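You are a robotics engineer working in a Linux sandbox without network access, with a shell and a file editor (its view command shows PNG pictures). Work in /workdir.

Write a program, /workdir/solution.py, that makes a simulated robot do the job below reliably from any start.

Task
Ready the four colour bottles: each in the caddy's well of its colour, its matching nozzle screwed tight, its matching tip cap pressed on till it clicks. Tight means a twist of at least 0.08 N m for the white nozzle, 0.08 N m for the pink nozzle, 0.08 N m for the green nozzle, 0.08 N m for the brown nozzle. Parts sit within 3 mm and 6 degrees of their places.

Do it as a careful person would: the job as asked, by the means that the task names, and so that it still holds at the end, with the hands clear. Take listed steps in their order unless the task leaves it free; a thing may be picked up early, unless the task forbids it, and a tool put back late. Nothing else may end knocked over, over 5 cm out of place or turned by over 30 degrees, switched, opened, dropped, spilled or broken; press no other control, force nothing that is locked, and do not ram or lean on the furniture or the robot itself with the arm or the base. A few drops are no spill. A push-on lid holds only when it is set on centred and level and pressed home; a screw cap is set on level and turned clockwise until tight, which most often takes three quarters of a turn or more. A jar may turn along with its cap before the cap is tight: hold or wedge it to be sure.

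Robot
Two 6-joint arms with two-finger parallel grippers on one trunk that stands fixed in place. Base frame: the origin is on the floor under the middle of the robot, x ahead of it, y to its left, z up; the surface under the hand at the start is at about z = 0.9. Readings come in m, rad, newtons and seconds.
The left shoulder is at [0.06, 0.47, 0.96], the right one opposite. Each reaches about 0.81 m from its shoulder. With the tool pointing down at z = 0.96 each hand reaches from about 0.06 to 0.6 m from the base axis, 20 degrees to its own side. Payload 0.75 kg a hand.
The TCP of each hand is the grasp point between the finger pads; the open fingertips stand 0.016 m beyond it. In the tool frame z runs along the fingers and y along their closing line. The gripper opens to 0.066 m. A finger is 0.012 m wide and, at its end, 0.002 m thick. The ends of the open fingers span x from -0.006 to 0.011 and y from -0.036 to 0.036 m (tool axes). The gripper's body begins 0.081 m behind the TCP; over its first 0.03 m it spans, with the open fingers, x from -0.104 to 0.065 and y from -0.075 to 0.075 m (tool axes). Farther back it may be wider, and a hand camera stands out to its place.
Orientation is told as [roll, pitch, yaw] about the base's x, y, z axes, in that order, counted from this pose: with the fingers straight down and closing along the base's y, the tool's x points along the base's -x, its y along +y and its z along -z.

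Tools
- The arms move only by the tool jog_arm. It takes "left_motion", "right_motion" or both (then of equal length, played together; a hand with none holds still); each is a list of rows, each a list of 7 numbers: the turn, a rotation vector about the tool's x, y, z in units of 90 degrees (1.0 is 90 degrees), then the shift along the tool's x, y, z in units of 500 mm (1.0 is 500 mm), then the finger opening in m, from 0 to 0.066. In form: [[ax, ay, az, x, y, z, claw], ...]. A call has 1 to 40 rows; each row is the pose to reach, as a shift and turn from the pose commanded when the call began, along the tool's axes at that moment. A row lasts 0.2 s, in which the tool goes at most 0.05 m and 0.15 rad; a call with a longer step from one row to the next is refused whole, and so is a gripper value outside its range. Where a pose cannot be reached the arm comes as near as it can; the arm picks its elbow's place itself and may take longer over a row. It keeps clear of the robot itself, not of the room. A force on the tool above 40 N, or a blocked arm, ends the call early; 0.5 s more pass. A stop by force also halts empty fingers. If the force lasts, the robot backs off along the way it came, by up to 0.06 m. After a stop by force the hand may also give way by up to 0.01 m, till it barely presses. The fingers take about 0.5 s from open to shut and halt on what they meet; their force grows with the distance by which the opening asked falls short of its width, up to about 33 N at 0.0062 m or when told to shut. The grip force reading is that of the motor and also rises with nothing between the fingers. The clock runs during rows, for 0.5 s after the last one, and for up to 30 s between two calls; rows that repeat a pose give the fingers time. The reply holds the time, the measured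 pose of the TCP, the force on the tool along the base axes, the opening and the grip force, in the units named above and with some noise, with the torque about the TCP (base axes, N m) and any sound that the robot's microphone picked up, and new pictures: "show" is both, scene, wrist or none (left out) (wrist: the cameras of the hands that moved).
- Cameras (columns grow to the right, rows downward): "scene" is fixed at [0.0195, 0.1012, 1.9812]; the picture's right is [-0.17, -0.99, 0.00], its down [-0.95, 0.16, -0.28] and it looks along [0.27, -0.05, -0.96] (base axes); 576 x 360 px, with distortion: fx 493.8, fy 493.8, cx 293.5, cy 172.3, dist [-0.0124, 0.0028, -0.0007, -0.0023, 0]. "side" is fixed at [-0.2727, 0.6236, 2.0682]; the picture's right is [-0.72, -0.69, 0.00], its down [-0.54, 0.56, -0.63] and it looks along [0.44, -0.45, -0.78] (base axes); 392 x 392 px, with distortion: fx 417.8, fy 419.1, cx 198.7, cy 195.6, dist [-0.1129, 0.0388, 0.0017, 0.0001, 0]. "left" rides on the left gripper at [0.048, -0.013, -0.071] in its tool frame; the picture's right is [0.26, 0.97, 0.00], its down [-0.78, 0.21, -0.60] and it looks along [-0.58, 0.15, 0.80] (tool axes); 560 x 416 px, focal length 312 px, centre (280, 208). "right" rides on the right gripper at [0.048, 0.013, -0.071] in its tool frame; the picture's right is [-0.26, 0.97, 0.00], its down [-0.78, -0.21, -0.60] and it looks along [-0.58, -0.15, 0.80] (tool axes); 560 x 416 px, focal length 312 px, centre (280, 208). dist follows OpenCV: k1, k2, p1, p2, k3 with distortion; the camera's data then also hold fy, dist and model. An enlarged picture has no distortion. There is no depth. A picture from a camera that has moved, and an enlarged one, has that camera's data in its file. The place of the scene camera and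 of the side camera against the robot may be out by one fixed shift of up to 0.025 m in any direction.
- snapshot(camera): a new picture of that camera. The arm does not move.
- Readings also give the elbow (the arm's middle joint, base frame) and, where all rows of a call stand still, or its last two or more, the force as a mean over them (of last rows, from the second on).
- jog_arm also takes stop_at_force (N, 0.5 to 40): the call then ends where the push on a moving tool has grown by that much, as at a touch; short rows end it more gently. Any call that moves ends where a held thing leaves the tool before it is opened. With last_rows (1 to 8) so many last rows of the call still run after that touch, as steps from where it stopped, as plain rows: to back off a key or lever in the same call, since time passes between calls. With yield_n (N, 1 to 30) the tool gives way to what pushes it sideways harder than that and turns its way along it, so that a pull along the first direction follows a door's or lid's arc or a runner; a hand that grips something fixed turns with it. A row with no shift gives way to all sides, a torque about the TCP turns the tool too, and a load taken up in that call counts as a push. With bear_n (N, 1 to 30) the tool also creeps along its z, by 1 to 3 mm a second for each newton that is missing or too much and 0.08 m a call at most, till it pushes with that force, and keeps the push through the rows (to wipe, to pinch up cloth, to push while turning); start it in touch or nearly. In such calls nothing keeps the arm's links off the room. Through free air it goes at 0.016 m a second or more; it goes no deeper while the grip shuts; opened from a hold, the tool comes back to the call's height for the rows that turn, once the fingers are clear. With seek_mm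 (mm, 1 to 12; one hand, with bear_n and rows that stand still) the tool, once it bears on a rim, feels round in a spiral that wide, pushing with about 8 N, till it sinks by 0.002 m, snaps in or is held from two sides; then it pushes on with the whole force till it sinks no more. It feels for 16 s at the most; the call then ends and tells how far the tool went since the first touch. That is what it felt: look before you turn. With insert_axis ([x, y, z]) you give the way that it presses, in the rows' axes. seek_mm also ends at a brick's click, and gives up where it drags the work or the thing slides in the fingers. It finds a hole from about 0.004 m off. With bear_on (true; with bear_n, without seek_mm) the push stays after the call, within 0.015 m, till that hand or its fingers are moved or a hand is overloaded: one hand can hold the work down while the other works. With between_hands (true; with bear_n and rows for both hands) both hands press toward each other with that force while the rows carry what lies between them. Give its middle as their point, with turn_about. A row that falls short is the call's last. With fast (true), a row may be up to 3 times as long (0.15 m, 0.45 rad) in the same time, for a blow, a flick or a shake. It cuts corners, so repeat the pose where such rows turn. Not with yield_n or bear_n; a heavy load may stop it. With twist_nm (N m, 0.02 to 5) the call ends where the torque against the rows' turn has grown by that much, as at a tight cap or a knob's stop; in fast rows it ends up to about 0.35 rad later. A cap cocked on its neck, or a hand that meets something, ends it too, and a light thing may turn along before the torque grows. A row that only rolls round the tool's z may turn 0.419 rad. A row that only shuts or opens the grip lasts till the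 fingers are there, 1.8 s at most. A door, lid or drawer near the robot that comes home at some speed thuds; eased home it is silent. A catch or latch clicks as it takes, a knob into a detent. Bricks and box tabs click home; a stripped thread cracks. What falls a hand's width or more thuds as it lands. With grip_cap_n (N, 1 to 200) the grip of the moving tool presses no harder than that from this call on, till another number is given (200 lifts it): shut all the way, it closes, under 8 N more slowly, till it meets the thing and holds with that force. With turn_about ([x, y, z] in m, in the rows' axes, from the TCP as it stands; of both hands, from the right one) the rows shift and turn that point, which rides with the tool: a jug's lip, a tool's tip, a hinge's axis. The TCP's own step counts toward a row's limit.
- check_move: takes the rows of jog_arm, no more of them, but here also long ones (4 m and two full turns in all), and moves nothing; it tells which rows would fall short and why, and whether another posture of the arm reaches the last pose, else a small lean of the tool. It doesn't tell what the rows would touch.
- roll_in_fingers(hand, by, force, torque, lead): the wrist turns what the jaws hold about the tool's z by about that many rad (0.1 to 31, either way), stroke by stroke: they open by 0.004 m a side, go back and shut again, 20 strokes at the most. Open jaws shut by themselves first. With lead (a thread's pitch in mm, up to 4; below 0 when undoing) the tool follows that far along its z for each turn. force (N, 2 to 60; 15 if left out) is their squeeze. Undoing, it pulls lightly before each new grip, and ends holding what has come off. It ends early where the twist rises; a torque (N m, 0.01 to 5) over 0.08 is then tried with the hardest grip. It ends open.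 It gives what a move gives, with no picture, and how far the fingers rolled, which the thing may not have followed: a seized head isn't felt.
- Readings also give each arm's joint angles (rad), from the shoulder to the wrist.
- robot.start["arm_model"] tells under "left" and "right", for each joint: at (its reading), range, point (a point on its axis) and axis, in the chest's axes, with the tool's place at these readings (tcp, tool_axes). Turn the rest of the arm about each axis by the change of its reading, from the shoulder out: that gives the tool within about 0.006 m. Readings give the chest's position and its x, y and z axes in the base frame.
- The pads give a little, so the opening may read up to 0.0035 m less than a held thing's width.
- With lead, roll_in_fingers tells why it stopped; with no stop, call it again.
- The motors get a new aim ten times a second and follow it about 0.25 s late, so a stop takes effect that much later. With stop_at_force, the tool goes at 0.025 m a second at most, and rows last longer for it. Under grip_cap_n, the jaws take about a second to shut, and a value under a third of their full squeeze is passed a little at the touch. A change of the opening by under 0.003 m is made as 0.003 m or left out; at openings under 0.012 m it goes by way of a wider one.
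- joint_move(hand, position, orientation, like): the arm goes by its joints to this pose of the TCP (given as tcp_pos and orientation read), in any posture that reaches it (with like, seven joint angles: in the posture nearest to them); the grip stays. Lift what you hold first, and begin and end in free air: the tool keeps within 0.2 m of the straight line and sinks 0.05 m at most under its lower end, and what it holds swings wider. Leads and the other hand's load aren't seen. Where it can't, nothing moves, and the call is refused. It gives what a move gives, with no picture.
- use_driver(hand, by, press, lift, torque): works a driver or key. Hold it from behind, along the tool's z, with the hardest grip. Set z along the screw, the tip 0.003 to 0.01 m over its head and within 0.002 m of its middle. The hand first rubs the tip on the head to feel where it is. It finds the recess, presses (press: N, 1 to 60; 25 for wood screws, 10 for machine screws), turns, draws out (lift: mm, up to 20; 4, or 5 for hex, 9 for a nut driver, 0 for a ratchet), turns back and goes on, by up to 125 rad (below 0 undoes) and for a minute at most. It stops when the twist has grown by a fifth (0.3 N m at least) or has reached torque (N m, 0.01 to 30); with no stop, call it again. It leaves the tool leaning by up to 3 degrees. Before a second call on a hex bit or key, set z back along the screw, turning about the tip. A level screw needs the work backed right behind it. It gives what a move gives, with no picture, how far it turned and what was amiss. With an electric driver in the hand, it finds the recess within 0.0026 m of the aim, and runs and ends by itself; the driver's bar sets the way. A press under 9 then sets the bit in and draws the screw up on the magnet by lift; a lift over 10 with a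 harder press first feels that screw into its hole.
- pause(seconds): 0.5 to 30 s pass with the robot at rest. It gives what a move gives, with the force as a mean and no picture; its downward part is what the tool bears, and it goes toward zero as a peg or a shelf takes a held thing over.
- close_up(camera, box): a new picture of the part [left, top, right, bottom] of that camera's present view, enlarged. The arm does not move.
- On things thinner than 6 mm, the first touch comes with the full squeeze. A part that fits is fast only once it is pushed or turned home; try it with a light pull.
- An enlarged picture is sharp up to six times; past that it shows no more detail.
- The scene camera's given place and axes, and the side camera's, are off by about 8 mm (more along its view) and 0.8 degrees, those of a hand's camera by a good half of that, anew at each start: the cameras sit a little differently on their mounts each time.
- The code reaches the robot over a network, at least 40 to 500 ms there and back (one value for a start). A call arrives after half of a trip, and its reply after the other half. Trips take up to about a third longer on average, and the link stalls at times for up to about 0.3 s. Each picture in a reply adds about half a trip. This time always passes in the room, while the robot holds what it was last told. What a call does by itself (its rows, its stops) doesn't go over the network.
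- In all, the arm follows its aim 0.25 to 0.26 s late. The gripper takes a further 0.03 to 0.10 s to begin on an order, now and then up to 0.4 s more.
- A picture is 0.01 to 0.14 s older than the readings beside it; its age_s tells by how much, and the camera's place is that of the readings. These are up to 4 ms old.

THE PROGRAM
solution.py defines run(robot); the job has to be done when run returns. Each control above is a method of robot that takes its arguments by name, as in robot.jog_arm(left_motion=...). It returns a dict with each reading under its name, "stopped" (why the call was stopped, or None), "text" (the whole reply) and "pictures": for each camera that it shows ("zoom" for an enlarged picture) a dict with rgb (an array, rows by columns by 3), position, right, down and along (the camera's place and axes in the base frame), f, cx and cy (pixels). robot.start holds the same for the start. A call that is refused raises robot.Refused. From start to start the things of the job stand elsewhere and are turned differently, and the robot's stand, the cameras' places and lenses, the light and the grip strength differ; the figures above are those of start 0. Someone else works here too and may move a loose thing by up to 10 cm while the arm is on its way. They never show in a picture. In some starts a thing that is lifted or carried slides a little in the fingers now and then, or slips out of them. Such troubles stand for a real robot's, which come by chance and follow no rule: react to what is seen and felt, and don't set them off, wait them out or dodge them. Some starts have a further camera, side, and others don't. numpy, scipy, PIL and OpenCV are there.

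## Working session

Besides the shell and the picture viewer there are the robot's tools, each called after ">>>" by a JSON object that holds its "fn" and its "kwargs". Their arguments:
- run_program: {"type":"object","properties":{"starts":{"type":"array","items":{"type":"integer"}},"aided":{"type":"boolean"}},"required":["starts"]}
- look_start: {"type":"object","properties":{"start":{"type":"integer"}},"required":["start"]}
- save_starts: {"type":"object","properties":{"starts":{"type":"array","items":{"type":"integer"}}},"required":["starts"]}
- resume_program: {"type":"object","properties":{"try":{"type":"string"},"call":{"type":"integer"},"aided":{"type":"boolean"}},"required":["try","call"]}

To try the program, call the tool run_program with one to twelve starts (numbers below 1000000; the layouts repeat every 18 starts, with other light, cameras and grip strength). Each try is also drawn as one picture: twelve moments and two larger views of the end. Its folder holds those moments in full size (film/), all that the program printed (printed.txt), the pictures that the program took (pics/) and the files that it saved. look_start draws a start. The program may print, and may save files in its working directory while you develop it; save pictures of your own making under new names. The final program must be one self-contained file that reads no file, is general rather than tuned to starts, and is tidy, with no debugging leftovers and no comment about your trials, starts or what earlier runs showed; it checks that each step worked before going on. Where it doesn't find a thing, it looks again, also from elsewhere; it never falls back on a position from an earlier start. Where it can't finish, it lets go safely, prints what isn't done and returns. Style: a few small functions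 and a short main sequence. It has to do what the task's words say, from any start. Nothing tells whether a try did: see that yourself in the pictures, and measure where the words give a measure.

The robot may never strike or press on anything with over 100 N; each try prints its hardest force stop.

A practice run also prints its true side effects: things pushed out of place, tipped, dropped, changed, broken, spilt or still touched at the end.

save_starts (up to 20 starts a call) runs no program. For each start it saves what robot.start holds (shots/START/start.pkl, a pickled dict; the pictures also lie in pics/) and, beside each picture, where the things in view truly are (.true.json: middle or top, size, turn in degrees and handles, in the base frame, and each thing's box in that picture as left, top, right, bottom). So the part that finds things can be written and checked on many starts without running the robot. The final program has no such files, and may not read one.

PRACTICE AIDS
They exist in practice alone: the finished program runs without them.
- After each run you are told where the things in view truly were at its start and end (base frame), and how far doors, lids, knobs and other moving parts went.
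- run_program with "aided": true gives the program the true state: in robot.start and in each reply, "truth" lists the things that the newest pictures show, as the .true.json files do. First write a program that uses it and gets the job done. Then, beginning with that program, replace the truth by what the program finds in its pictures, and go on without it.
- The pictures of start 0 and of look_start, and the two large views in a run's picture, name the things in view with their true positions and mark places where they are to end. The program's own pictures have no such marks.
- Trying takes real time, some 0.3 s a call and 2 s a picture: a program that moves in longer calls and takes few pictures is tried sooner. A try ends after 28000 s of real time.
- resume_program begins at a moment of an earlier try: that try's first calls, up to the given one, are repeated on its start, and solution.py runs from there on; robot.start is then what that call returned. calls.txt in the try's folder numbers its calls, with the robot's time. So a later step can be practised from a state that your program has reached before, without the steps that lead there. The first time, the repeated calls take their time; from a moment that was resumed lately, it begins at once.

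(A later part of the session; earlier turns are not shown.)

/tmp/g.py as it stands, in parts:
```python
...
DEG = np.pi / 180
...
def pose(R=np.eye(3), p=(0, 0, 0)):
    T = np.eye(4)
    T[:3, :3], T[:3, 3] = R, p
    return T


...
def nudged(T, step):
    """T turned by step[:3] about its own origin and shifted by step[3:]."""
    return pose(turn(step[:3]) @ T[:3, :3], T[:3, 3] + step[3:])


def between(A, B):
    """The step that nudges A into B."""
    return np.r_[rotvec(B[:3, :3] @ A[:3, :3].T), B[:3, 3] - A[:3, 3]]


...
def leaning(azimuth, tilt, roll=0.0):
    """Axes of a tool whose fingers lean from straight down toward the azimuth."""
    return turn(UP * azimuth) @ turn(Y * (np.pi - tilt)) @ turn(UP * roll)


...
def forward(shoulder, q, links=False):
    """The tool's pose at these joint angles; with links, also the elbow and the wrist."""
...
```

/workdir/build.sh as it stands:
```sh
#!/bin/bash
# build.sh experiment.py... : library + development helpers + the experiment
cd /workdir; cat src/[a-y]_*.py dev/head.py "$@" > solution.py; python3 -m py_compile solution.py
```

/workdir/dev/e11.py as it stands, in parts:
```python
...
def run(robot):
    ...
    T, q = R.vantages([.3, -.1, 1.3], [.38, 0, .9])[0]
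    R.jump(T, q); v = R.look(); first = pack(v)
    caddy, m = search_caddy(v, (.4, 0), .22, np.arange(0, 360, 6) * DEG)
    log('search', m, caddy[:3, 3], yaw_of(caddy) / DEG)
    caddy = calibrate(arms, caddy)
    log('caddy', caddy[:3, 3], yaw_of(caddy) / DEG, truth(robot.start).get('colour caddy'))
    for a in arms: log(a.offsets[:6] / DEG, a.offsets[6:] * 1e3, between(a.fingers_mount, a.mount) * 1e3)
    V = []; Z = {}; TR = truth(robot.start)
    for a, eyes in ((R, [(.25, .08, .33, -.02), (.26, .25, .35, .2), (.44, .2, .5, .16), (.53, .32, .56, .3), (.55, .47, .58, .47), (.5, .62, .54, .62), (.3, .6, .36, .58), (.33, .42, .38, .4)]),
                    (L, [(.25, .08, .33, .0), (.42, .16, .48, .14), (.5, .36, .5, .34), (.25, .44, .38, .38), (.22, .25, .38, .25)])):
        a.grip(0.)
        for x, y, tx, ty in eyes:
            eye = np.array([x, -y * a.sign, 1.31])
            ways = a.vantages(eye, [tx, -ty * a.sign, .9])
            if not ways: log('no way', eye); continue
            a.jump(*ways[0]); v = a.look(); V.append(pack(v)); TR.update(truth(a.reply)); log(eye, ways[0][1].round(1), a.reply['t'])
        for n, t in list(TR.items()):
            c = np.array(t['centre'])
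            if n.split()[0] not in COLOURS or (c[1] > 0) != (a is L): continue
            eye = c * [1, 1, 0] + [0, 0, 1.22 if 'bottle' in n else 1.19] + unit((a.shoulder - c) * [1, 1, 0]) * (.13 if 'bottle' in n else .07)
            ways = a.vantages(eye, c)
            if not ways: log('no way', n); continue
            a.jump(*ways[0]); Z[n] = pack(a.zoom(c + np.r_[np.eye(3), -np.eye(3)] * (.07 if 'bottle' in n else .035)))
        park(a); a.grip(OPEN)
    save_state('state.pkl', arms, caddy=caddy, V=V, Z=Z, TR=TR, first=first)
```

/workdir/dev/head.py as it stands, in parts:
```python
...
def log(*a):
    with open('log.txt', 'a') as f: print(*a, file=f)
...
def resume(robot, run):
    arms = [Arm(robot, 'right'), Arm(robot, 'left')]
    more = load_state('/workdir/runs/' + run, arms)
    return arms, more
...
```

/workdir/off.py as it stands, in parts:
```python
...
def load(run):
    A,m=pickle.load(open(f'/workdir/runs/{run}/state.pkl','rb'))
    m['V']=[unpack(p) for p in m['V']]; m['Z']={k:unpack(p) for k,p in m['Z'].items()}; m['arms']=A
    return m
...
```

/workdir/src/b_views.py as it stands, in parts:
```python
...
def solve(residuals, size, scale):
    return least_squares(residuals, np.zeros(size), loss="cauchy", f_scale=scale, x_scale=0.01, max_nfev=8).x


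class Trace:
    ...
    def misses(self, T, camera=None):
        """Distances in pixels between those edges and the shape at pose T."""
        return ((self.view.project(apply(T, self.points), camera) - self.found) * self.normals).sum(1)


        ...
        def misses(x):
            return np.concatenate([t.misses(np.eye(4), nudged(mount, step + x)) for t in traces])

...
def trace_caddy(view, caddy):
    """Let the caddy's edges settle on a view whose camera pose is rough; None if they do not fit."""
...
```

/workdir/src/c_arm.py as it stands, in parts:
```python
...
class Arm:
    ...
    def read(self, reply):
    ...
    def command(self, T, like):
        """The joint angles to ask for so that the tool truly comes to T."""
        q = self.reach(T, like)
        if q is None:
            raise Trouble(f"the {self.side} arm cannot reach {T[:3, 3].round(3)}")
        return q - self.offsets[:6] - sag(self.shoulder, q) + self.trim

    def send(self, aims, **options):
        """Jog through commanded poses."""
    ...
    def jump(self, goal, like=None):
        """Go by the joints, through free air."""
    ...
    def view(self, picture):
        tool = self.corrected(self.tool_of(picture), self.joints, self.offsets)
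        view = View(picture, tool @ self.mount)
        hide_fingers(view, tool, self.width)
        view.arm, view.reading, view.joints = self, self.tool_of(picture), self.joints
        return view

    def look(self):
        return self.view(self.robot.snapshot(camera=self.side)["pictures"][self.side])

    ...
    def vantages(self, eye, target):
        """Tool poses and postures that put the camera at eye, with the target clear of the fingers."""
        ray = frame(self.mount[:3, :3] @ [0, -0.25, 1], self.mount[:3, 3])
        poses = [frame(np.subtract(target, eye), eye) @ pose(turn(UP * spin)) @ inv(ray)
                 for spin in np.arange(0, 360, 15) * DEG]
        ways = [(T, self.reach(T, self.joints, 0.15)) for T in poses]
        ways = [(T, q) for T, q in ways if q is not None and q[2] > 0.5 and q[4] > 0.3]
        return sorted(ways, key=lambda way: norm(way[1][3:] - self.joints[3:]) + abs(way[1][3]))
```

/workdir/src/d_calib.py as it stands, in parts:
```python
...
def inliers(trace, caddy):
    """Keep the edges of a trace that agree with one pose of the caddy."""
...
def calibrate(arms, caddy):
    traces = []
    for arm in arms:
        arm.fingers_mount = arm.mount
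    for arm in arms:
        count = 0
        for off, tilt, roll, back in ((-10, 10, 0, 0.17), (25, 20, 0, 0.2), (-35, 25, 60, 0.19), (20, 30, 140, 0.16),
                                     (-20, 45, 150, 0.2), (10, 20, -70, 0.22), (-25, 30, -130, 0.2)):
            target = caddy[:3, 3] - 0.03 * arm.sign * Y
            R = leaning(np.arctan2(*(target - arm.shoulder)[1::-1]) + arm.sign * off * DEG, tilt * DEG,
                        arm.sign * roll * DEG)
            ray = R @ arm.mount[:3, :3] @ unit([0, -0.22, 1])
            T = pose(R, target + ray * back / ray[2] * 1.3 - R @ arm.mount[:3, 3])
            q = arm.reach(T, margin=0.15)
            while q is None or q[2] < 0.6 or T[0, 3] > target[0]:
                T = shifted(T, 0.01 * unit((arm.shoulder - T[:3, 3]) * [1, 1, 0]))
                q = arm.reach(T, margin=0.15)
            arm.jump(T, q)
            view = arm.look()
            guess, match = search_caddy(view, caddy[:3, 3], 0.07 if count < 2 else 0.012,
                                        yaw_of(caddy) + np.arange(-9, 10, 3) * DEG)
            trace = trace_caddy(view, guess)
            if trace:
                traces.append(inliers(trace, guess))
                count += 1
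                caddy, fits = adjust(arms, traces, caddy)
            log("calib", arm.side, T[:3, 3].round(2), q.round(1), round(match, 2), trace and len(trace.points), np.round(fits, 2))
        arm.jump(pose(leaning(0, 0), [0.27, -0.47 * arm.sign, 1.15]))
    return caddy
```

View /workdir/v/m.png

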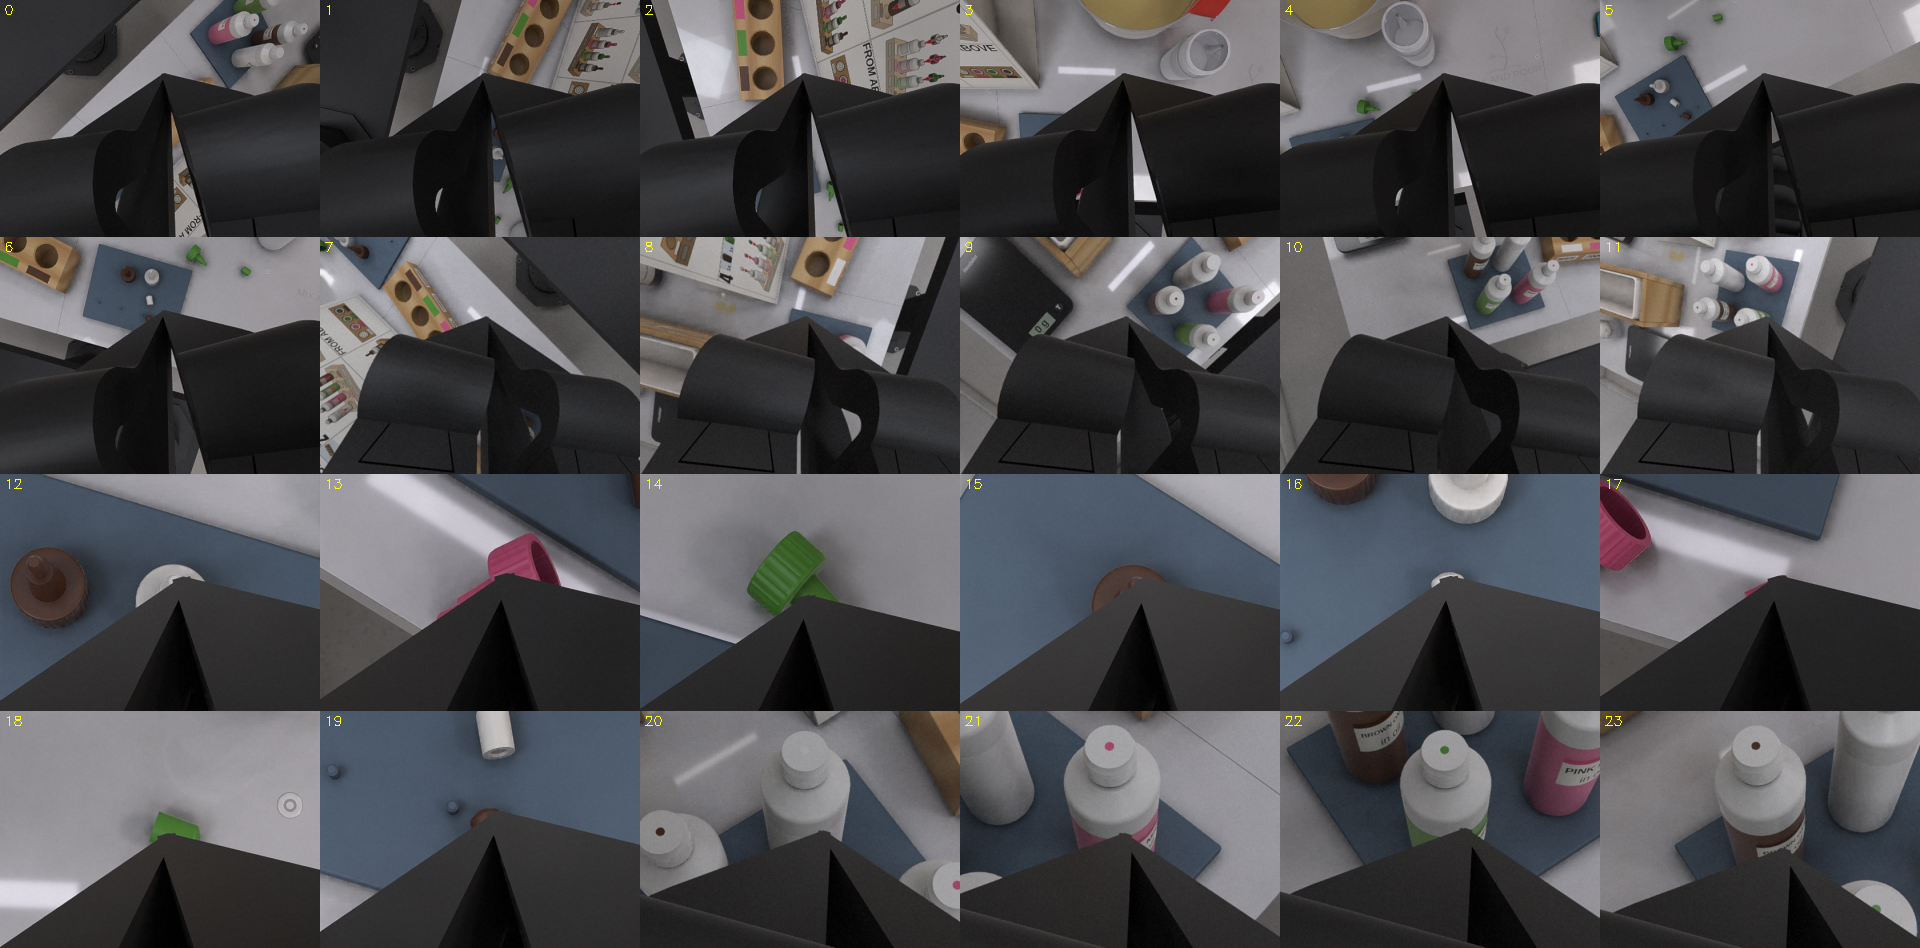

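```bash
cd /workdir && for r in 024 025; do grep calib runs/${r}_start12/log.txt | cut -c1-200; grep -A2 "^caddy" runs/${r}_start12/log.txt | cut -c1-200; done; python3 -c "
import pickle
for s in (8,12,13,7):
    p=pickle.load(open(f'shots/{s}/start.pkl','rb'))['pictures']
    print([(k,p[k]['f'],p[k]['cx'],p[k]['cy'],p[k].get('dist'),p[k]['rgb'].shape) for k in ('left','right')])"
```

```text
calib right [ 0.41 -0.08  1.1 ] [ 0.9  0.6  0.6 -0.   1.8  0.2] 0.97 246 [0.2]
calib right [ 0.41 -0.18  1.15] [ 0.6  0.2  1.1  0.2  1.6 -0.6] 0.96 305 [0.3  0.27]
calib right [ 0.34 -0.02  1.13] [ 1.2  0.5  0.6 -0.4  1.7  1.9] 0.95 212 [0.32 0.29 0.27]
calib right [ 0.46 -0.04  1.07] [0.7 0.5 0.9 0.2 1.2 2. ] 0.96 216 [0.35 0.42 0.33 0.41]
calib right [ 0.4  -0.05  1.12] [ 1.   0.2  1.3  2.7 -1.   0.2] 0.98 297 [0.33 0.46 0.32 0.46 0.25]
calib right [ 0.46 -0.19  1.17] [ 0.6  0.4  0.7  0.2  1.7 -1.6] 0.97 315 [0.38 0.84 0.3  0.42 0.27 0.58]
calib right [ 0.43 -0.1   1.13] [ 0.9  0.3  1.1 -0.2  1.3 -1.8] 0.97 299 [0.43 1.16 0.36 0.67 0.59 0.62 1.36]
calib left [0.4  0.08 1.11] [-0.9  0.5  0.7  0.   1.8 -0.2] 0.98 218 [0.43 1.16 0.37 0.67 0.59 0.62 1.36 0.23]
calib left [0.4  0.2  1.16] [-0.6  0.1  1.1 -0.2  1.6  0.6] 0.97 320 [0.43 1.16 0.36 0.68 0.58 0.63 1.36 0.29 0.23]
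calib left [0.33 0.03 1.13] [-1.2  0.5  0.7  0.4  1.7 -1.9] 0.97 209 [0.43 1.16 0.36 0.67 0.59 0.62 1.36 0.34 0.25 0.31]
calib left [0.46 0.06 1.07] [-0.7  0.5  1.  -0.2  1.2 -2. ] 0.96 220 [0.42 1.16 0.37 0.66 0.6  0.62 1.36 0.35 0.3  0.27 0.48]
calib left [0.41 0.06 1.12] [-1.   0.2  1.3 -2.7 -1.  -0.2] 0.97 301 [0.42 1.16 0.37 0.66 0.6  0.62 1.36 0.37 0.3  0.27 0.5  0.25]
calib left [0.48 0.21 1.18] [-0.5  0.4  0.6 -0.2  1.8  1.6] 0.96 316 [0.42 1.16 0.37 0.66 0.6  0.62 1.36 0.54 0.7  0.3  0.35 0.31 0.54]
calib left [0.45 0.13 1.14] [-0.8  0.3  1.1  0.2  1.3  1.8] 0.97 289 [0.42 1.16 0.37 0.66 0.6  0.62 1.36 0.57 0.81 0.26 0.39 0.45 0.44 0.69]
caddy [0.4913 0.0075 0.942 ] -97.12725887275359 {'name': 'colour caddy', 'centre': [0.493, 0.004, 0.921], 'size': [0.288, 0.09, 0.042], 'yaw': -97.0, 'tilt': 0, 'foot_top_z': [0.9, 0.942]}
[-0.8688  0.2829 -0.5955  2.2624  1.3096 -1.5727] [-3.2782 -0.1462  0.4056  0.9289  0.3028] [ 0.3314 -1.252  -0.5384 -0.198   0.3801 -0.1315]
[-0.6477  0.1007 -0.1272  3.1361  1.2976 -1.9884] [ 4.5006 -2.3831 -0.4057 -0.9288 -1.0815] [-0.0866  2.0495  0.1549  0.2632 -0.2291  0.071 ]
calib right [ 0.41 -0.08  1.1 ] [ 0.9  0.6  0.6 -0.   1.8  0.2] 0.97 242 [0.22]
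calib right [ 0.41 -0.18  1.15] [ 0.6  0.2  1.   0.2  1.6 -0.6] 0.97 301 [0.27 0.23]
calib right [ 0.34 -0.02  1.13] [ 1.1  0.5  0.6 -0.4  1.7  1.9] 0.96 212 [0.48 0.31 0.49]
calib right [ 0.46 -0.05  1.07] [0.7 0.5 0.9 0.2 1.2 2. ] 0.95 206 [0.67 0.45 0.47 0.41]
calib right [ 0.4  -0.05  1.12] [ 1.   0.2  1.3  2.7 -1.   0.2] 0.97 300 [0.72 0.47 0.45 0.36 0.26]
calib right [ 0.46 -0.19  1.17] [ 0.6  0.4  0.7  0.1  1.8 -1.6] 0.96 316 [0.7  0.66 0.35 0.37 0.27 0.38]
calib right [ 0.43 -0.11  1.13] [ 0.9  0.3  1.  -0.2  1.3 -1.8] 0.97 298 [0.58 0.79 0.39 0.34 0.4  0.47 0.64]
calib left [0.4  0.08 1.11] [-0.9  0.5  0.7  0.   1.8 -0.2] 0.98 221 [0.58 0.79 0.4  0.34 0.41 0.47 0.64 0.25]
calib left [0.4  0.2  1.16] [-0.6  0.1  1.1 -0.2  1.6  0.6] 0.97 318 [0.58 0.79 0.4  0.34 0.4  0.48 0.64 0.29 0.24]
calib left [0.33 0.03 1.13] [-1.2  0.5  0.7  0.4  1.7 -1.9] 0.97 211 [0.59 0.79 0.4  0.34 0.42 0.47 0.64 0.35 0.26 0.32]
calib left [0.46 0.06 1.07] [-0.7  0.5  1.  -0.2  1.2 -2. ] 0.96 215 [0.6  0.79 0.41 0.33 0.43 0.46 0.64 0.31 0.32 0.28 0.51]
calib left [0.41 0.06 1.12] [-1.   0.2  1.3 -2.7 -1.  -0.2] 0.97 296 [0.59 0.79 0.4  0.34 0.42 0.46 0.64 0.31 0.35 0.28 0.56 0.3 ]
calib left [0.48 0.21 1.18] [-0.5  0.4  0.6 -0.2  1.8  1.6] 0.96 318 [0.59 0.79 0.4  0.34 0.42 0.47 0.64 0.56 0.74 0.54 0.61 0.34 0.66]
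calib left [0.45 0.13 1.14] [-0.8  0.3  1.1  0.2  1.3  1.8] 0.97 288 [0.59 0.79 0.4  0.34 0.42 0.47 0.64 0.68 0.93 0.46 0.76 0.4  0.5  1.02]
caddy [0.492  0.0067 0.942 ] -96.98156004760007 {'name': 'colour caddy', 'centre': [0.493, 0.004, 0.921], 'size': [0.288, 0.09, 0.042], 'yaw': -97.0, 'tilt': 0, 'foot_top_z': [0.9, 0.942]}
[-0.9952 -0.1007 -0.466   2.2081  1.2765 -1.9067] [-3.6978  2.1509  0.3962  1.6807 -1.2753] [ 0.9426 -0.8673 -0.1582 -0.1518  0.0872 -0.1352]
[-0.4857 -0.0216 -0.2265  2.9936  1.3511 -1.9746] [ 7.7691 -1.9702 -0.3964 -1.6806 -1.423 ] [ 0.19    1.765   0.3593  0.09   -0.3448 -0.0197]
[('left', 312.4, 280.0, 208.0, None, (416, 560, 3)), ('right', 312.4, 280.0, 208.0, None, (416, 560, 3))]
[('left', 312.4, 280.0, 208.0, None, (416, 560, 3)), ('right', 312.4, 280.0, 208.0, None, (416, 560, 3))]
[('left', 312.4, 280.0, 208.0, None, (416, 560, 3)), ('right', 312.4, 280.0, 208.0, None, (416, 560, 3))]
[('left', 312.4, 280.0, 208.0, None, (416, 560, 3)), ('right', 312.4, 280.0, 208.0, None, (416, 560, 3))]
```

```bash
cd /workdir && tail -3 runs/025_start12/calls.txt | cut -c1-100; cat > dev/e12.py <<'E'
def jac(sh, q):
    T = forward(sh, q); return np.array([between(T, forward(sh, q + 1e-5 * e)) / 1e-5 for e in np.eye(6)])
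def run(robot):
    (R, L), m = resume(robot, '025_start12/state.pkl'); caddy = m['caddy']
    T = pose(leaning(35 * DEG, 25 * DEG), [.40, -.12, 1.08])
    R.jump(T); q0 = R.command(T, R.joints)
    def shot(tag):
        v = R.look(); t = inliers(trace_caddy(v, caddy), caddy)
        x = least_squares(lambda x: t.misses(caddy, nudged(R.tool, x) @ R.mount), np.zeros(6), x_scale=.01).x
        log(tag, 'err', (x * 1e3).round(1), 'joint', (np.linalg.solve(jac(R.shoulder, R.joints).T, x) * 1e3).round(1), ((R.joints - q0) * 1e3).round(0))
    shot('first')
    for j in range(6):
        for s in (1, -1, 1, -1):
            R.send([forward(R.shoulder, q0 + np.eye(6)[j] * s * .08 * k) for k in (1, 1, .7, .4, .2, 0)]); shot('j%d %+d' % (j, s))
E
./build.sh dev/e12.py
```

```text
92 99.3 s close_up
93 101.8 s joint_move
94 103.2 s jog_arm
```

>>> {"fn": "resume_program", "kwargs": {"try": "025_start12", "call": 94, "aided": true}}

```text
start 12: the program ran to its end; ended at 151 s after 50 calls; force stops 0; side effects: none; picture: runs/026_start12/film.png
truly, at the start (base frame, m): colour caddy middle [0.493, 0.004, 0.921], turned -97.0 degrees; white squeeze bottle middle [0.5, 0.24, 0.967], turned -100.0 degrees; pink squeeze bottle middle [0.41, 0.24, 0.967], turned -92.0 degrees; green squeeze bottle middle [0.41, 0.33, 0.967], turned -84.0 degrees; brown squeeze bottle middle [0.481, 0.313, 0.967], turned -158.0 degrees; white nozzle middle [0.495, -0.31, 0.93], turned -90.0 degrees; pink nozzle middle [0.496, -0.211, 0.923], turned -140.0 degrees; green nozzle middle [0.522, -0.501, 0.915], turned 23.0 degrees; brown nozzle middle [0.487, -0.26, 0.93], turned -90.0 degrees; white tip cap middle [0.415, -0.26, 0.917], turned -90.0 degrees; pink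 tip cap middle [0.385, 0.156, 0.906], turned 150.0 degrees; green tip cap middle [0.577, -0.41, 0.906], turned -105.0 degrees; brown tip cap middle [0.439, -0.311, 0.914], turned 62.0 degrees; nozzle board middle [0.455, -0.285, 0.907], turned -90.0 degrees; bottle board middle [0.455, 0.285, 0.904], turned -90.0 degrees; colour bottle leaflet middle [0.686, -0.013, 1.033], turned -91.0 degrees
truly, at the end (base frame, m): colour caddy middle [0.493, 0.004, 0.921], turned -97.0 degrees; white squeeze bottle middle [0.5, 0.24, 0.967], turned -100.0 degrees; pink squeeze bottle middle [0.41, 0.24, 0.967], turned -92.0 degrees; green squeeze bottle middle [0.41, 0.33, 0.967], turned -84.0 degrees; brown squeeze bottle middle [0.481, 0.313, 0.967], turned -158.0 degrees; white nozzle middle [0.495, -0.31, 0.93], turned -90.0 degrees; pink nozzle middle [0.496, -0.211, 0.923], turned -140.0 degrees; green nozzle middle [0.522, -0.501, 0.915], turned 23.0 degrees; brown nozzle middle [0.487, -0.26, 0.93], turned -90.0 degrees; white tip cap middle [0.415, -0.26, 0.917], turned -90.0 degrees; pink tip cap middle [0.385, 0.156, 0.906], turned 150.0 degrees; green tip cap middle [0.577, -0.41, 0.906], turned -105.0 degrees; brown tip cap middle [0.439, -0.311, 0.914], turned 62.0 degrees; nozzle board middle [0.455, -0.285, 0.907], turned -90.0 degrees; colour bottle leaflet middle [0.686, -0.013, 1.033], turned -91.0 degrees; bottle board middle [0.455, 0.285, 0.904], turned -90.0 degrees
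```

```bash
cd /workdir && cat runs/026_start12/log.txt
```

```text
first err [-3.   9.5 -0.4 -0.1 -1.1 -0.5] joint [-3.9  2.4 -4.6  7.3 10.1 -5.1] [-2.  5. 22.  0.  6. -4.]
j0 +1 err [-2.2  7.6  0.8  0.3 -1.3 -0.6] joint [-4.7  1.4 -2.   7.2  6.4 -6.8] [ 5.  5. 22. -3.  2. -4.]
j0 -1 err [-2.1  8.5 -0.4  0.4 -1.1 -0.5] joint [-4.6  2.5 -4.1  7.3  8.1 -5.5] [-6.  7. 18. -1.  7. -4.]
j0 +1 err [-1.   8.1  1.4  0.5 -1.3 -0.6] joint [-5.7  1.3 -2.   9.   5.8 -8.3] [ 6.  8. 16. -1.  4. -2.]
j0 -1 err [-2.   9.  -0.3  0.7 -1.6 -0.4] joint [-6.4  2.3 -4.5  8.7  8.7 -7.7] [-6.  8. 15. -1.  4. -2.]
j1 +1 err [-2.6 12.   0.4  0.4 -1.6 -1.3] joint [-6.5  3.  -3.2 10.8  9.  -8.8] [-6. 33.  9. -3.  9. -2.]
j1 -1 err [-1.6  7.3 -0.4  0.3 -1.4 -0.7] joint [-4.7  0.9 -0.9  6.8  5.5 -5.3] [ 3.  5.  8. -1.  4.  2.]
j1 +1 err [-0.2  8.6  1.8  0.4 -1.3 -0.5] joint [-5.9  1.1 -2.1 10.1  5.7 -9.1] [ 3. 26.  9.  0.  6.  0.]
j1 -1 err [ 0.9  5.4  0.7  0.5 -1.4  0.9] joint [-5.3 -0.7 -3.3  7.8  5.9 -7.3] [ 3. 10.  9.  0.  6. -2.]
j2 +1 err [-1.4  9.5  0.8  0.6 -1.5 -1. ] joint [-6.6  2.  -1.9  9.9  6.1 -8.7] [ 3. 12. 20.  0.  6. -2.]
j2 -1 err [-1.7  9.2  1.1  0.3 -1.2 -0.1] joint [-5.4  2.2 -5.3  9.4  9.4 -8.3] [ 3. 12.  8.  4. -3. -2.]
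j2 +1 err [-3.4 10.1 -0.6  0.5 -1.4 -0.7] joint [-5.4  3.2 -4.9  8.1 10.1 -6.6] [ 1. 12. 18.  2.  2. -4.]
j2 -1 err [-1.1  8.4  1.4  0.5 -1.1  0. ] joint [-5.5  2.3 -5.4  9.3  8.5 -8.6] [ 1. 12.  8.  4. -3. -4.]
j3 +1 err [-0.5  8.5  0.7  0.1 -1.3 -0.5] joint [-5.2  0.7 -1.4  9.1  5.9 -6.9] [ 1. 12.  8.  4.  4. -2.]
j3 -1 err [-1.9  8.5 -0.1  0.4 -1.6 -0.5] joint [-5.6  1.2 -2.6  8.1  7.6 -6.9] [ 1. 12.  8. -3.  4. -4.]
j3 +1 err [-2.7  9.  -0.2  0.7 -1.3 -0.6] joint [-5.6  3.1 -4.8  8.   9.  -6.9] [ 1. 12.  8.  6.  2. -2.]
j3 -1 err [-3.3  7.7 -0.   0.4 -1.4 -0.6] joint [-4.5  2.1 -3.2  6.1  8.  -5.9] [ 1. 14.  8.  0.  4. -2.]
j4 +1 err [-2.2  9.3  0.9  0.6 -1.4 -0.5] joint [-6.1  2.3 -4.   9.3  8.4 -8.6] [ 1. 14.  8. -3.  7.  0.]
j4 -1 err [-1.5  8.5  0.6  0.4 -1.1 -0.6] joint [-5.2  2.1 -3.2  8.6  7.  -7.2] [ 1. 14.  8. -1. -1.  0.]
j4 +1 err [-1.3  9.4  0.5  0.4 -1.2 -0.4] joint [-5.5  2.2 -4.1  9.4  8.2 -7.5] [ 1. 14.  8. -5.  7.  3.]
j4 -1 err [-0.8  7.8  0.   0.7 -0.9 -0.4] joint [-5.2  2.8 -4.4  8.1  6.6 -6.4] [ 1. 14.  8.  2. -0.  0.]
j5 +1 err [-1.4  8.1 -0.8  0.5 -1.1 -0.3] joint [-5.   2.4 -4.4  7.6  7.7 -5.5] [ 1. 14.  9. -1. -0.  3.]
j5 -1 err [-2.6  7.7  0.7  0.8 -0.9 -0. ] joint [-4.8  3.9 -7.5  7.2  9.8 -7.3] [ 1. 14.  9.  2.  4. -5.]
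j5 +1 err [-0.5  8.1 -0.3  0.5 -1.6 -0.6] joint [-6.   0.5 -0.9  8.6  5.2 -6.7] [ 1. 14.  9.  0.  4.  2.]
j5 -1 err [-1.2  6.9  0.2  0.6 -1.3 -0.4] joint [-5.3  1.4 -2.5  7.3  5.6 -6.7] [ 1. 14.  9.  0.  2. -9.]
```

```bash
cd /workdir && sed -i 's/        a.grip(0.)$/        pass/; s/park(a); a.grip(OPEN)/park(a)/; s/(.53, .32, .56, .3)/(.5, .34, .55, .32)/' dev/e11.py && sed -i 's/\[0, -0.25, 1\]/[0, -0.15, 1]/' src/c_arm.py && python3 - <<'E'
s=open('/workdir/src/d_calib.py').read()
s=s.replace("    return caddy\n","    pickle.dump([(t.view.arm.side, t.points, t.found, t.normals, t.view.reading, t.view.joints) for t in traces], open('traces.pkl', 'wb'))\n    return caddy\n")
open('/workdir/src/d_calib.py','w').write(s)
E
./build.sh dev/e11.py
```

```text
(no output)
```

>>> {"fn": "run_program", "kwargs": {"starts": [8,12,13,7,3,11,14,10], "aided": true}}

```text
start 8: the program ran to its end; ended at 111 s after 90 calls; force stops 0; side effects: none; picture: runs/027_start8/film.png
truly, at the start (base frame, m): colour caddy middle [0.434, -0.048, 0.921], turned -101.0 degrees; white squeeze bottle middle [0.448, 0.207, 0.967], turned 46.0 degrees; pink squeeze bottle middle [0.36, 0.19, 0.967], turned -92.0 degrees; green squeeze bottle middle [0.36, 0.28, 0.967], turned -84.0 degrees; brown squeeze bottle middle [0.45, 0.28, 0.967], turned -76.0 degrees; white nozzle middle [0.445, -0.36, 0.93], turned -90.0 degrees; pink nozzle middle [0.292, -0.353, 0.911], turned -180.0 degrees; green nozzle middle [0.509, -0.444, 0.915], turned -114.0 degrees; brown nozzle middle [0.437, -0.31, 0.93], turned -90.0 degrees; white tip cap middle [0.399, -0.368, 0.914], turned -153.0 degrees; pink tip cap middle [0.297, -0.428, 0.906], turned -138.0 degrees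; green tip cap middle [0.514, -0.55, 0.906], turned 72.0 degrees; brown tip cap middle [0.359, -0.378, 0.914], turned -136.0 degrees; nozzle board middle [0.405, -0.335, 0.907], turned -90.0 degrees; digital scale tare button middle [0.594, 0.43, 0.919], slid to -0.0 (shut 0.0, open 0.002); bottle board middle [0.405, 0.235, 0.904], turned -90.0 degrees
truly, at the end (base frame, m): colour caddy middle [0.434, -0.048, 0.921], turned -101.0 degrees; white squeeze bottle middle [0.448, 0.207, 0.967], turned 46.0 degrees; pink squeeze bottle middle [0.36, 0.19, 0.967], turned -92.0 degrees; green squeeze bottle middle [0.36, 0.28, 0.967], turned -84.0 degrees; brown squeeze bottle middle [0.45, 0.28, 0.967], turned -76.0 degrees; white nozzle middle [0.445, -0.36, 0.93], turned -90.0 degrees; pink nozzle middle [0.292, -0.353, 0.911], turned -180.0 degrees; green nozzle middle [0.509, -0.444, 0.915], turned -114.0 degrees; brown nozzle middle [0.437, -0.31, 0.93], turned -90.0 degrees; white tip cap middle [0.399, -0.368, 0.914], turned -153.0 degrees; pink tip cap middle [0.297, -0.428, 0.906], turned -138.0 degrees; green tip cap middle [0.514, -0.55, 0.906], turned 72.0 degrees; brown tip cap middle [0.359, -0.378, 0.914], turned -136.0 degrees; nozzle board middle [0.405, -0.335, 0.907], turned -90.0 degrees; nozzle cap middle [0.604, -0.582, 1.061], turned -70.0 degrees; bottle board middle [0.405, 0.235, 0.904], turned -90.0 degrees
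truly, parts that move: digital scale tare button slides from 0 (shut) to 2 (open) mm: -0 at the start, -0 to -0 on the way, -0 at the end

start 12: the program ran to its end; ended at 98 s after 90 calls; force stops 0; side effects: none; picture: runs/027_start12/film.png
truly, at the start (base frame, m): colour caddy middle [0.493, 0.004, 0.921], turned -97.0 degrees; white squeeze bottle middle [0.5, 0.24, 0.967], turned -100.0 degrees; pink squeeze bottle middle [0.41, 0.24, 0.967], turned -92.0 degrees; green squeeze bottle middle [0.41, 0.33, 0.967], turned -84.0 degrees; brown squeeze bottle middle [0.481, 0.313, 0.967], turned -158.0 degrees; white nozzle middle [0.495, -0.31, 0.93], turned -90.0 degrees; pink nozzle middle [0.496, -0.211, 0.923], turned -140.0 degrees; green nozzle middle [0.522, -0.501, 0.915], turned 23.0 degrees; brown nozzle middle [0.487, -0.26, 0.93], turned -90.0 degrees; white tip cap middle [0.415, -0.26, 0.917], turned -90.0 degrees; pink tip cap middle [0.385, 0.156, 0.906], turned 150.0 degrees; green tip cap middle [0.577, -0.41, 0.906], turned -105.0 degrees; brown tip cap middle [0.439, -0.311, 0.914], turned 62.0 degrees; nozzle board middle [0.455, -0.285, 0.907], turned -90.0 degrees; bottle board middle [0.455, 0.285, 0.904], turned -90.0 degrees; colour bottle leaflet middle [0.686, -0.013, 1.033], turned -91.0 degrees
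truly, at the end (base frame, m): colour caddy middle [0.493, 0.004, 0.921], turned -97.0 degrees; white squeeze bottle middle [0.5, 0.24, 0.967], turned -100.0 degrees; pink squeeze bottle middle [0.41, 0.24, 0.967], turned -92.0 degrees; green squeeze bottle middle [0.41, 0.33, 0.967], turned -84.0 degrees; brown squeeze bottle middle [0.481, 0.313, 0.967], turned -158.0 degrees; white nozzle middle [0.495, -0.31, 0.93], turned -90.0 degrees; pink nozzle middle [0.496, -0.211, 0.923], turned -140.0 degrees; green nozzle middle [0.522, -0.501, 0.915], turned 23.0 degrees; brown nozzle middle [0.487, -0.26, 0.93], turned -90.0 degrees; white tip cap middle [0.415, -0.26, 0.917], turned -90.0 degrees; pink tip cap middle [0.385, 0.156, 0.906], turned 150.0 degrees; green tip cap middle [0.577, -0.41, 0.906], turned -105.0 degrees; brown tip cap middle [0.439, -0.311, 0.914], turned 62.0 degrees; bottle board middle [0.455, 0.285, 0.904], turned -90.0 degrees; nozzle board middle [0.455, -0.285, 0.907], turned -90.0 degrees; nozzle cap middle [0.654, -0.532, 1.061], turned -70.0 degrees
truly, parts that move: digital scale tare button slides from 0 (shut) to 2 (open) mm: -0 at the start, -0 to -0 on the way, -0 at the end

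start 13: the program ran to its end; ended at 109 s after 90 calls; force stops 0; side effects: none; picture: runs/027_start13/film.png
truly, at the start (base frame, m): colour caddy middle [0.392, 0.061, 0.921], turned -114.0 degrees; white squeeze bottle middle [0.43, 0.286, 0.967], turned -140.0 degrees; pink squeeze bottle middle [0.355, 0.288, 0.967], turned -94.0 degrees; green squeeze bottle middle [0.359, 0.378, 0.967], turned -86.0 degrees; brown squeeze bottle middle [0.449, 0.374, 0.967], turned -78.0 degrees; white nozzle middle [0.411, -0.256, 0.923], turned 180.0 degrees; pink nozzle middle [0.558, -0.39, 0.915], turned 48.0 degrees; green nozzle middle [0.537, -0.263, 0.915], turned 120.0 degrees; brown nozzle middle [0.437, -0.21, 0.93], turned -90.0 degrees; white tip cap middle [0.374, -0.19, 0.914], turned -173.0 degrees; pink tip cap middle [0.479, -0.226, 0.914], turned -37.0 degrees; green tip cap middle [0.333, -0.279, 0.914], turned 5.0 degrees; brown tip cap middle [0.371, -0.239, 0.914], turned -25.0 degrees; nozzle board middle [0.405, -0.235, 0.907], turned -90.0 degrees; bottle board middle [0.402, 0.331, 0.904], turned -92.0 degrees; colour bottle leaflet middle [0.631, 0.029, 1.033], turned -90.0 degrees
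truly, at the end (base frame, m): colour caddy middle [0.392, 0.061, 0.921], turned -114.0 degrees; white squeeze bottle middle [0.43, 0.286, 0.967], turned -140.0 degrees; pink squeeze bottle middle [0.355, 0.288, 0.967], turned -94.0 degrees; green squeeze bottle middle [0.359, 0.378, 0.967], turned -86.0 degrees; brown squeeze bottle middle [0.449, 0.374, 0.967], turned -78.0 degrees; white nozzle middle [0.411, -0.256, 0.923], turned 180.0 degrees; pink nozzle middle [0.558, -0.39, 0.915], turned 48.0 degrees; green nozzle middle [0.537, -0.263, 0.915], turned 120.0 degrees; brown nozzle middle [0.437, -0.21, 0.93], turned -90.0 degrees; white tip cap middle [0.374, -0.19, 0.914], turned -173.0 degrees; pink tip cap middle [0.479, -0.226, 0.914], turned -37.0 degrees; green tip cap middle [0.333, -0.279, 0.914], turned 5.0 degrees; brown tip cap middle [0.371, -0.239, 0.914], turned -25.0 degrees; bottle board middle [0.402, 0.331, 0.904], turned -92.0 degrees; nozzle cap middle [0.604, -0.482, 1.061], turned -70.0 degrees; nozzle board middle [0.405, -0.235, 0.907], turned -90.0 degrees
truly, parts that move: digital scale tare button slides from 0 (shut) to 2 (open) mm: -0 at the start, -0 to -0 on the way, -0 at the end

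start 7: the program ran to its end; ended at 100 s after 90 calls; force stops 0; side effects: none; picture: runs/027_start7/film.png
truly, at the start (base frame, m): colour caddy middle [0.343, -0.007, 0.921], turned 63.0 degrees; white squeeze bottle middle [0.4, 0.24, 0.967], turned -100.0 degrees; pink squeeze bottle middle [0.31, 0.24, 0.967], turned -92.0 degrees; green squeeze bottle middle [0.31, 0.33, 0.967], turned -84.0 degrees; brown squeeze bottle middle [0.4, 0.33, 0.967], turned -76.0 degrees; white nozzle middle [0.395, -0.31, 0.93], turned -90.0 degrees; pink nozzle middle [0.297, -0.446, 0.915], turned 92.0 degrees; green nozzle middle [0.395, -0.21, 0.93], turned -90.0 degrees; brown nozzle middle [0.387, -0.26, 0.93], turned -90.0 degrees; white tip cap middle [0.315, -0.26, 0.917], turned -90.0 degrees; pink tip cap middle [0.402, -0.35, 0.914], turned -96.0 degrees; green tip cap middle [0.551, -0.256, 0.906], turned -27.0 degrees; brown tip cap middle [0.346, -0.276, 0.914], turned 59.0 degrees; nozzle board middle [0.355, -0.285, 0.907], turned -90.0 degrees; bottle board middle [0.355, 0.285, 0.904], turned -90.0 degrees; digital scale tare button middle [0.544, 0.48, 0.919], slid to -0.0 (shut 0.0, open 0.002)
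truly, at the end (base frame, m): colour caddy middle [0.343, -0.007, 0.921], turned 63.0 degrees; white squeeze bottle middle [0.4, 0.24, 0.967], turned -100.0 degrees; pink squeeze bottle middle [0.31, 0.24, 0.967], turned -92.0 degrees; green squeeze bottle middle [0.31, 0.33, 0.967], turned -84.0 degrees; brown squeeze bottle middle [0.4, 0.33, 0.967], turned -76.0 degrees; white nozzle middle [0.395, -0.31, 0.93], turned -90.0 degrees; pink nozzle middle [0.297, -0.446, 0.915], turned 92.0 degrees; green nozzle middle [0.395, -0.21, 0.93], turned -90.0 degrees; brown nozzle middle [0.387, -0.26, 0.93], turned -90.0 degrees; white tip cap middle [0.315, -0.26, 0.917], turned -90.0 degrees; pink tip cap middle [0.402, -0.35, 0.914], turned -96.0 degrees; green tip cap middle [0.551, -0.256, 0.906], turned -27.0 degrees; brown tip cap middle [0.346, -0.276, 0.914], turned 59.0 degrees; nozzle cap middle [0.554, -0.532, 1.061], turned -70.0 degrees; bottle board middle [0.355, 0.285, 0.904], turned -90.0 degrees; nozzle board middle [0.355, -0.285, 0.907], turned -90.0 degrees
truly, parts that move: digital scale tare button slides from 0 (shut) to 2 (open) mm: -0 at the start, -0 to -0 on the way, -0 at the end

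start 3: the program ran to its end; ended at 148 s after 90 calls; force stops 0; side effects: none; picture: runs/027_start3/film.png
truly, at the start (base frame, m): colour caddy middle [0.408, -0.085, 0.921], turned -93.0 degrees; white squeeze bottle middle [0.4, 0.14, 0.967], turned -100.0 degrees; pink squeeze bottle middle [0.31, 0.14, 0.967], turned -92.0 degrees; green squeeze bottle middle [0.31, 0.23, 0.967], turned -84.0 degrees; brown squeeze bottle middle [0.4, 0.23, 0.967], turned -76.0 degrees; white nozzle middle [0.384, -0.42, 0.93], turned -89.0 degrees; pink nozzle middle [0.487, -0.391, 0.915], turned -178.0 degrees; green nozzle middle [0.286, -0.179, 0.915], turned -122.0 degrees; brown nozzle middle [0.376, -0.37, 0.93], turned -89.0 degrees; white tip cap middle [0.336, -0.366, 0.914], turned 92.0 degrees; pink tip cap middle [0.298, -0.106, 0.906], turned 144.0 degrees; green tip cap middle [0.42, -0.616, 0.906], turned -5.0 degrees; brown tip cap middle [0.331, -0.429, 0.914], turned 33.0 degrees; nozzle board middle [0.344, -0.395, 0.907], turned -89.0 degrees; digital scale tare button middle [0.544, 0.38, 0.919], slid to -0.0 (shut 0.0, open 0.002); digital scale middle [0.63, 0.435, 0.909], turned -90.0 degrees
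truly, at the end (base frame, m): colour caddy middle [0.408, -0.085, 0.921], turned -93.0 degrees; white squeeze bottle middle [0.4, 0.14, 0.967], turned -100.0 degrees; pink squeeze bottle middle [0.31, 0.14, 0.967], turned -92.0 degrees; green squeeze bottle middle [0.31, 0.23, 0.967], turned -84.0 degrees; brown squeeze bottle middle [0.4, 0.23, 0.967], turned -76.0 degrees; white nozzle middle [0.384, -0.42, 0.93], turned -89.0 degrees; pink nozzle middle [0.487, -0.391, 0.915], turned -178.0 degrees; green nozzle middle [0.286, -0.179, 0.915], turned -122.0 degrees; brown nozzle middle [0.376, -0.37, 0.93], turned -89.0 degrees; white tip cap middle [0.336, -0.366, 0.914], turned 92.0 degrees; pink tip cap middle [0.298, -0.106, 0.906], turned 144.0 degrees; green tip cap middle [0.42, -0.616, 0.906], turned -5.0 degrees; brown tip cap middle [0.331, -0.429, 0.914], turned 33.0 degrees; nozzle board middle [0.344, -0.395, 0.907], turned -89.0 degrees; nozzle cap middle [0.554, -0.632, 1.061], turned -70.0 degrees; digital scale tare button middle [0.544, 0.38, 0.919], slid to -0.0 (shut 0.0, open 0.002)
truly, parts that move: digital scale tare button slides from 0 (shut) to 2 (open) mm: -0 at the start, -0 to -0 on the way, -0 at the end

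start 11: the program ran to its end; ended at 110 s after 90 calls; force stops 0; side effects: none; picture: runs/027_start11/film.png
truly, at the start (base frame, m): colour caddy middle [0.396, 0.075, 0.921], turned -88.0 degrees; white squeeze bottle middle [0.4, 0.29, 0.967], turned -100.0 degrees; pink squeeze bottle middle [0.31, 0.29, 0.967], turned -92.0 degrees; green squeeze bottle middle [0.31, 0.38, 0.967], turned -84.0 degrees; brown squeeze bottle middle [0.4, 0.38, 0.967], turned -76.0 degrees; white nozzle middle [0.395, -0.26, 0.93], turned -90.0 degrees; pink nozzle middle [0.509, -0.383, 0.915], turned 179.0 degrees; green nozzle middle [0.513, -0.229, 0.915], turned -82.0 degrees; brown nozzle middle [0.387, -0.21, 0.93], turned -90.0 degrees; white tip cap middle [0.315, -0.21, 0.917], turned -90.0 degrees; pink tip cap middle [0.277, 0.021, 0.906], turned 106.0 degrees; green tip cap middle [0.28, -0.426, 0.906], turned 12.0 degrees; brown tip cap middle [0.315, -0.26, 0.917], turned -90.0 degrees; nozzle board middle [0.355, -0.235, 0.907], turned -90.0 degrees; colour bottle leaflet middle [0.576, 0.053, 1.033], turned -91.0 degrees; bottle board middle [0.355, 0.335, 0.904], turned -90.0 degrees
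truly, at the end (base frame, m): colour caddy middle [0.396, 0.075, 0.921], turned -88.0 degrees; white squeeze bottle middle [0.4, 0.29, 0.967], turned -100.0 degrees; pink squeeze bottle middle [0.31, 0.29, 0.967], turned -92.0 degrees; green squeeze bottle middle [0.31, 0.38, 0.967], turned -84.0 degrees; brown squeeze bottle middle [0.4, 0.38, 0.967], turned -76.0 degrees; white nozzle middle [0.395, -0.26, 0.93], turned -90.0 degrees; pink nozzle middle [0.509, -0.383, 0.915], turned 179.0 degrees; green nozzle middle [0.513, -0.229, 0.915], turned -82.0 degrees; brown nozzle middle [0.387, -0.21, 0.93], turned -90.0 degrees; white tip cap middle [0.315, -0.21, 0.917], turned -90.0 degrees; pink tip cap middle [0.277, 0.021, 0.906], turned 106.0 degrees; green tip cap middle [0.28, -0.426, 0.906], turned 12.0 degrees; brown tip cap middle [0.315, -0.26, 0.917], turned -90.0 degrees; nozzle cap middle [0.554, -0.482, 1.061], turned -70.0 degrees; bottle board middle [0.355, 0.335, 0.904], turned -90.0 degrees; titanium dioxide bottle middle [0.554, -0.482, 0.975], turned -70.0 degrees
truly, parts that move: digital scale tare button slides from 0 (shut) to 2 (open) mm: -0 at the start, -0 to -0 on the way, -0 at the end

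start 14: the program ran to its end; ended at 99 s after 90 calls; force stops 0; side effects: none; picture: runs/027_start14/film.png
truly, at the start (base frame, m): colour caddy middle [0.348, -0.09, 0.921], turned -86.0 degrees; white squeeze bottle middle [0.38, 0.159, 0.967], turned -84.0 degrees; pink squeeze bottle middle [0.31, 0.14, 0.967], turned -92.0 degrees; green squeeze bottle middle [0.31, 0.23, 0.967], turned -84.0 degrees; brown squeeze bottle middle [0.4, 0.23, 0.967], turned -76.0 degrees; white nozzle middle [0.341, -0.439, 0.923], turned -115.0 degrees; pink nozzle middle [0.428, -0.307, 0.923], turned -173.0 degrees; green nozzle middle [0.277, -0.417, 0.911], turned -16.0 degrees; brown nozzle middle [0.403, -0.37, 0.93], turned -93.0 degrees; white tip cap middle [0.329, -0.355, 0.914], turned -109.0 degrees; pink tip cap middle [0.266, -0.172, 0.906], turned 180.0 degrees; green tip cap middle [0.34, -0.493, 0.914], turned -143.0 degrees; brown tip cap middle [0.366, -0.364, 0.914], turned 164.0 degrees; nozzle board middle [0.37, -0.394, 0.907], turned -93.0 degrees; digital scale tare button middle [0.544, 0.38, 0.919], slid to -0.0 (shut 0.0, open 0.002); bottle board middle [0.355, 0.185, 0.904], turned -90.0 degrees
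truly, at the end (base frame, m): colour caddy middle [0.348, -0.09, 0.921], turned -86.0 degrees; white squeeze bottle middle [0.38, 0.159, 0.967], turned -84.0 degrees; pink squeeze bottle middle [0.31, 0.14, 0.967], turned -92.0 degrees; green squeeze bottle middle [0.31, 0.23, 0.967], turned -84.0 degrees; brown squeeze bottle middle [0.4, 0.23, 0.967], turned -76.0 degrees; white nozzle middle [0.341, -0.439, 0.923], turned -115.0 degrees; pink nozzle middle [0.428, -0.307, 0.923], turned -173.0 degrees; green nozzle middle [0.277, -0.417, 0.911], turned -16.0 degrees; brown nozzle middle [0.403, -0.37, 0.93], turned -93.0 degrees; white tip cap middle [0.329, -0.355, 0.914], turned -109.0 degrees; pink tip cap middle [0.266, -0.172, 0.906], turned 180.0 degrees; green tip cap middle [0.34, -0.493, 0.914], turned -143.0 degrees; brown tip cap middle [0.366, -0.364, 0.914], turned 164.0 degrees; nozzle board middle [0.37, -0.394, 0.907], turned -93.0 degrees; nozzle cap middle [0.554, -0.632, 1.061], turned -70.0 degrees; digital scale tare button middle [0.544, 0.38, 0.919], slid to -0.0 (shut 0.0, open 0.002)
truly, parts that move: digital scale tare button slides from 0 (shut) to 2 (open) mm: -0 at the start, -0 to -0 on the way, -0 at the end

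start 10: the program ran to its end; ended at 95 s after 90 calls; force stops 0; side effects: none; picture: runs/027_start10/film.png
truly, at the start (base frame, m): colour caddy middle [0.424, -0.042, 0.921], turned -92.0 degrees; white squeeze bottle middle [0.45, 0.19, 0.967], turned -100.0 degrees; pink squeeze bottle middle [0.36, 0.19, 0.967], turned -92.0 degrees; green squeeze bottle middle [0.365, 0.266, 0.967], turned 54.0 degrees; brown squeeze bottle middle [0.439, 0.257, 0.967], turned 107.0 degrees; white nozzle middle [0.372, -0.357, 0.923], turned 89.0 degrees; pink nozzle middle [0.326, -0.299, 0.923], turned 142.0 degrees; green nozzle middle [0.497, -0.333, 0.915], turned -131.0 degrees; brown nozzle middle [0.437, -0.31, 0.93], turned -90.0 degrees; white tip cap middle [0.396, -0.293, 0.914], turned -35.0 degrees; pink tip cap middle [0.297, -0.386, 0.906], turned -28.0 degrees; green tip cap middle [0.541, -0.277, 0.906], turned -111.0 degrees; brown tip cap middle [0.408, -0.359, 0.914], turned 81.0 degrees; nozzle board middle [0.405, -0.335, 0.907], turned -90.0 degrees; bottle board middle [0.405, 0.235, 0.904], turned -90.0 degrees; digital scale tare button middle [0.594, 0.43, 0.919], slid to -0.0 (shut 0.0, open 0.002)
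truly, at the end (base frame, m): colour caddy middle [0.424, -0.042, 0.921], turned -92.0 degrees; white squeeze bottle middle [0.45, 0.19, 0.967], turned -100.0 degrees; pink squeeze bottle middle [0.36, 0.19, 0.967], turned -92.0 degrees; green squeeze bottle middle [0.365, 0.266, 0.967], turned 54.0 degrees; brown squeeze bottle middle [0.439, 0.257, 0.967], turned 107.0 degrees; white nozzle middle [0.372, -0.357, 0.923], turned 89.0 degrees; pink nozzle middle [0.326, -0.299, 0.923], turned 142.0 degrees; green nozzle middle [0.497, -0.333, 0.915], turned -131.0 degrees; brown nozzle middle [0.437, -0.31, 0.93], turned -90.0 degrees; white tip cap middle [0.396, -0.293, 0.914], turned -35.0 degrees; pink tip cap middle [0.297, -0.386, 0.906], turned -28.0 degrees; green tip cap middle [0.541, -0.277, 0.906], turned -111.0 degrees; brown tip cap middle [0.408, -0.359, 0.914], turned 81.0 degrees; nozzle board middle [0.405, -0.335, 0.907], turned -90.0 degrees; nozzle cap middle [0.604, -0.582, 1.061], turned -70.0 degrees; bottle board middle [0.405, 0.235, 0.904], turned -90.0 degrees
truly, parts that move: digital scale tare button slides from 0 (shut) to 2 (open) mm: -0 at the start, -0 to -0 on the way, -0 at the end
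```

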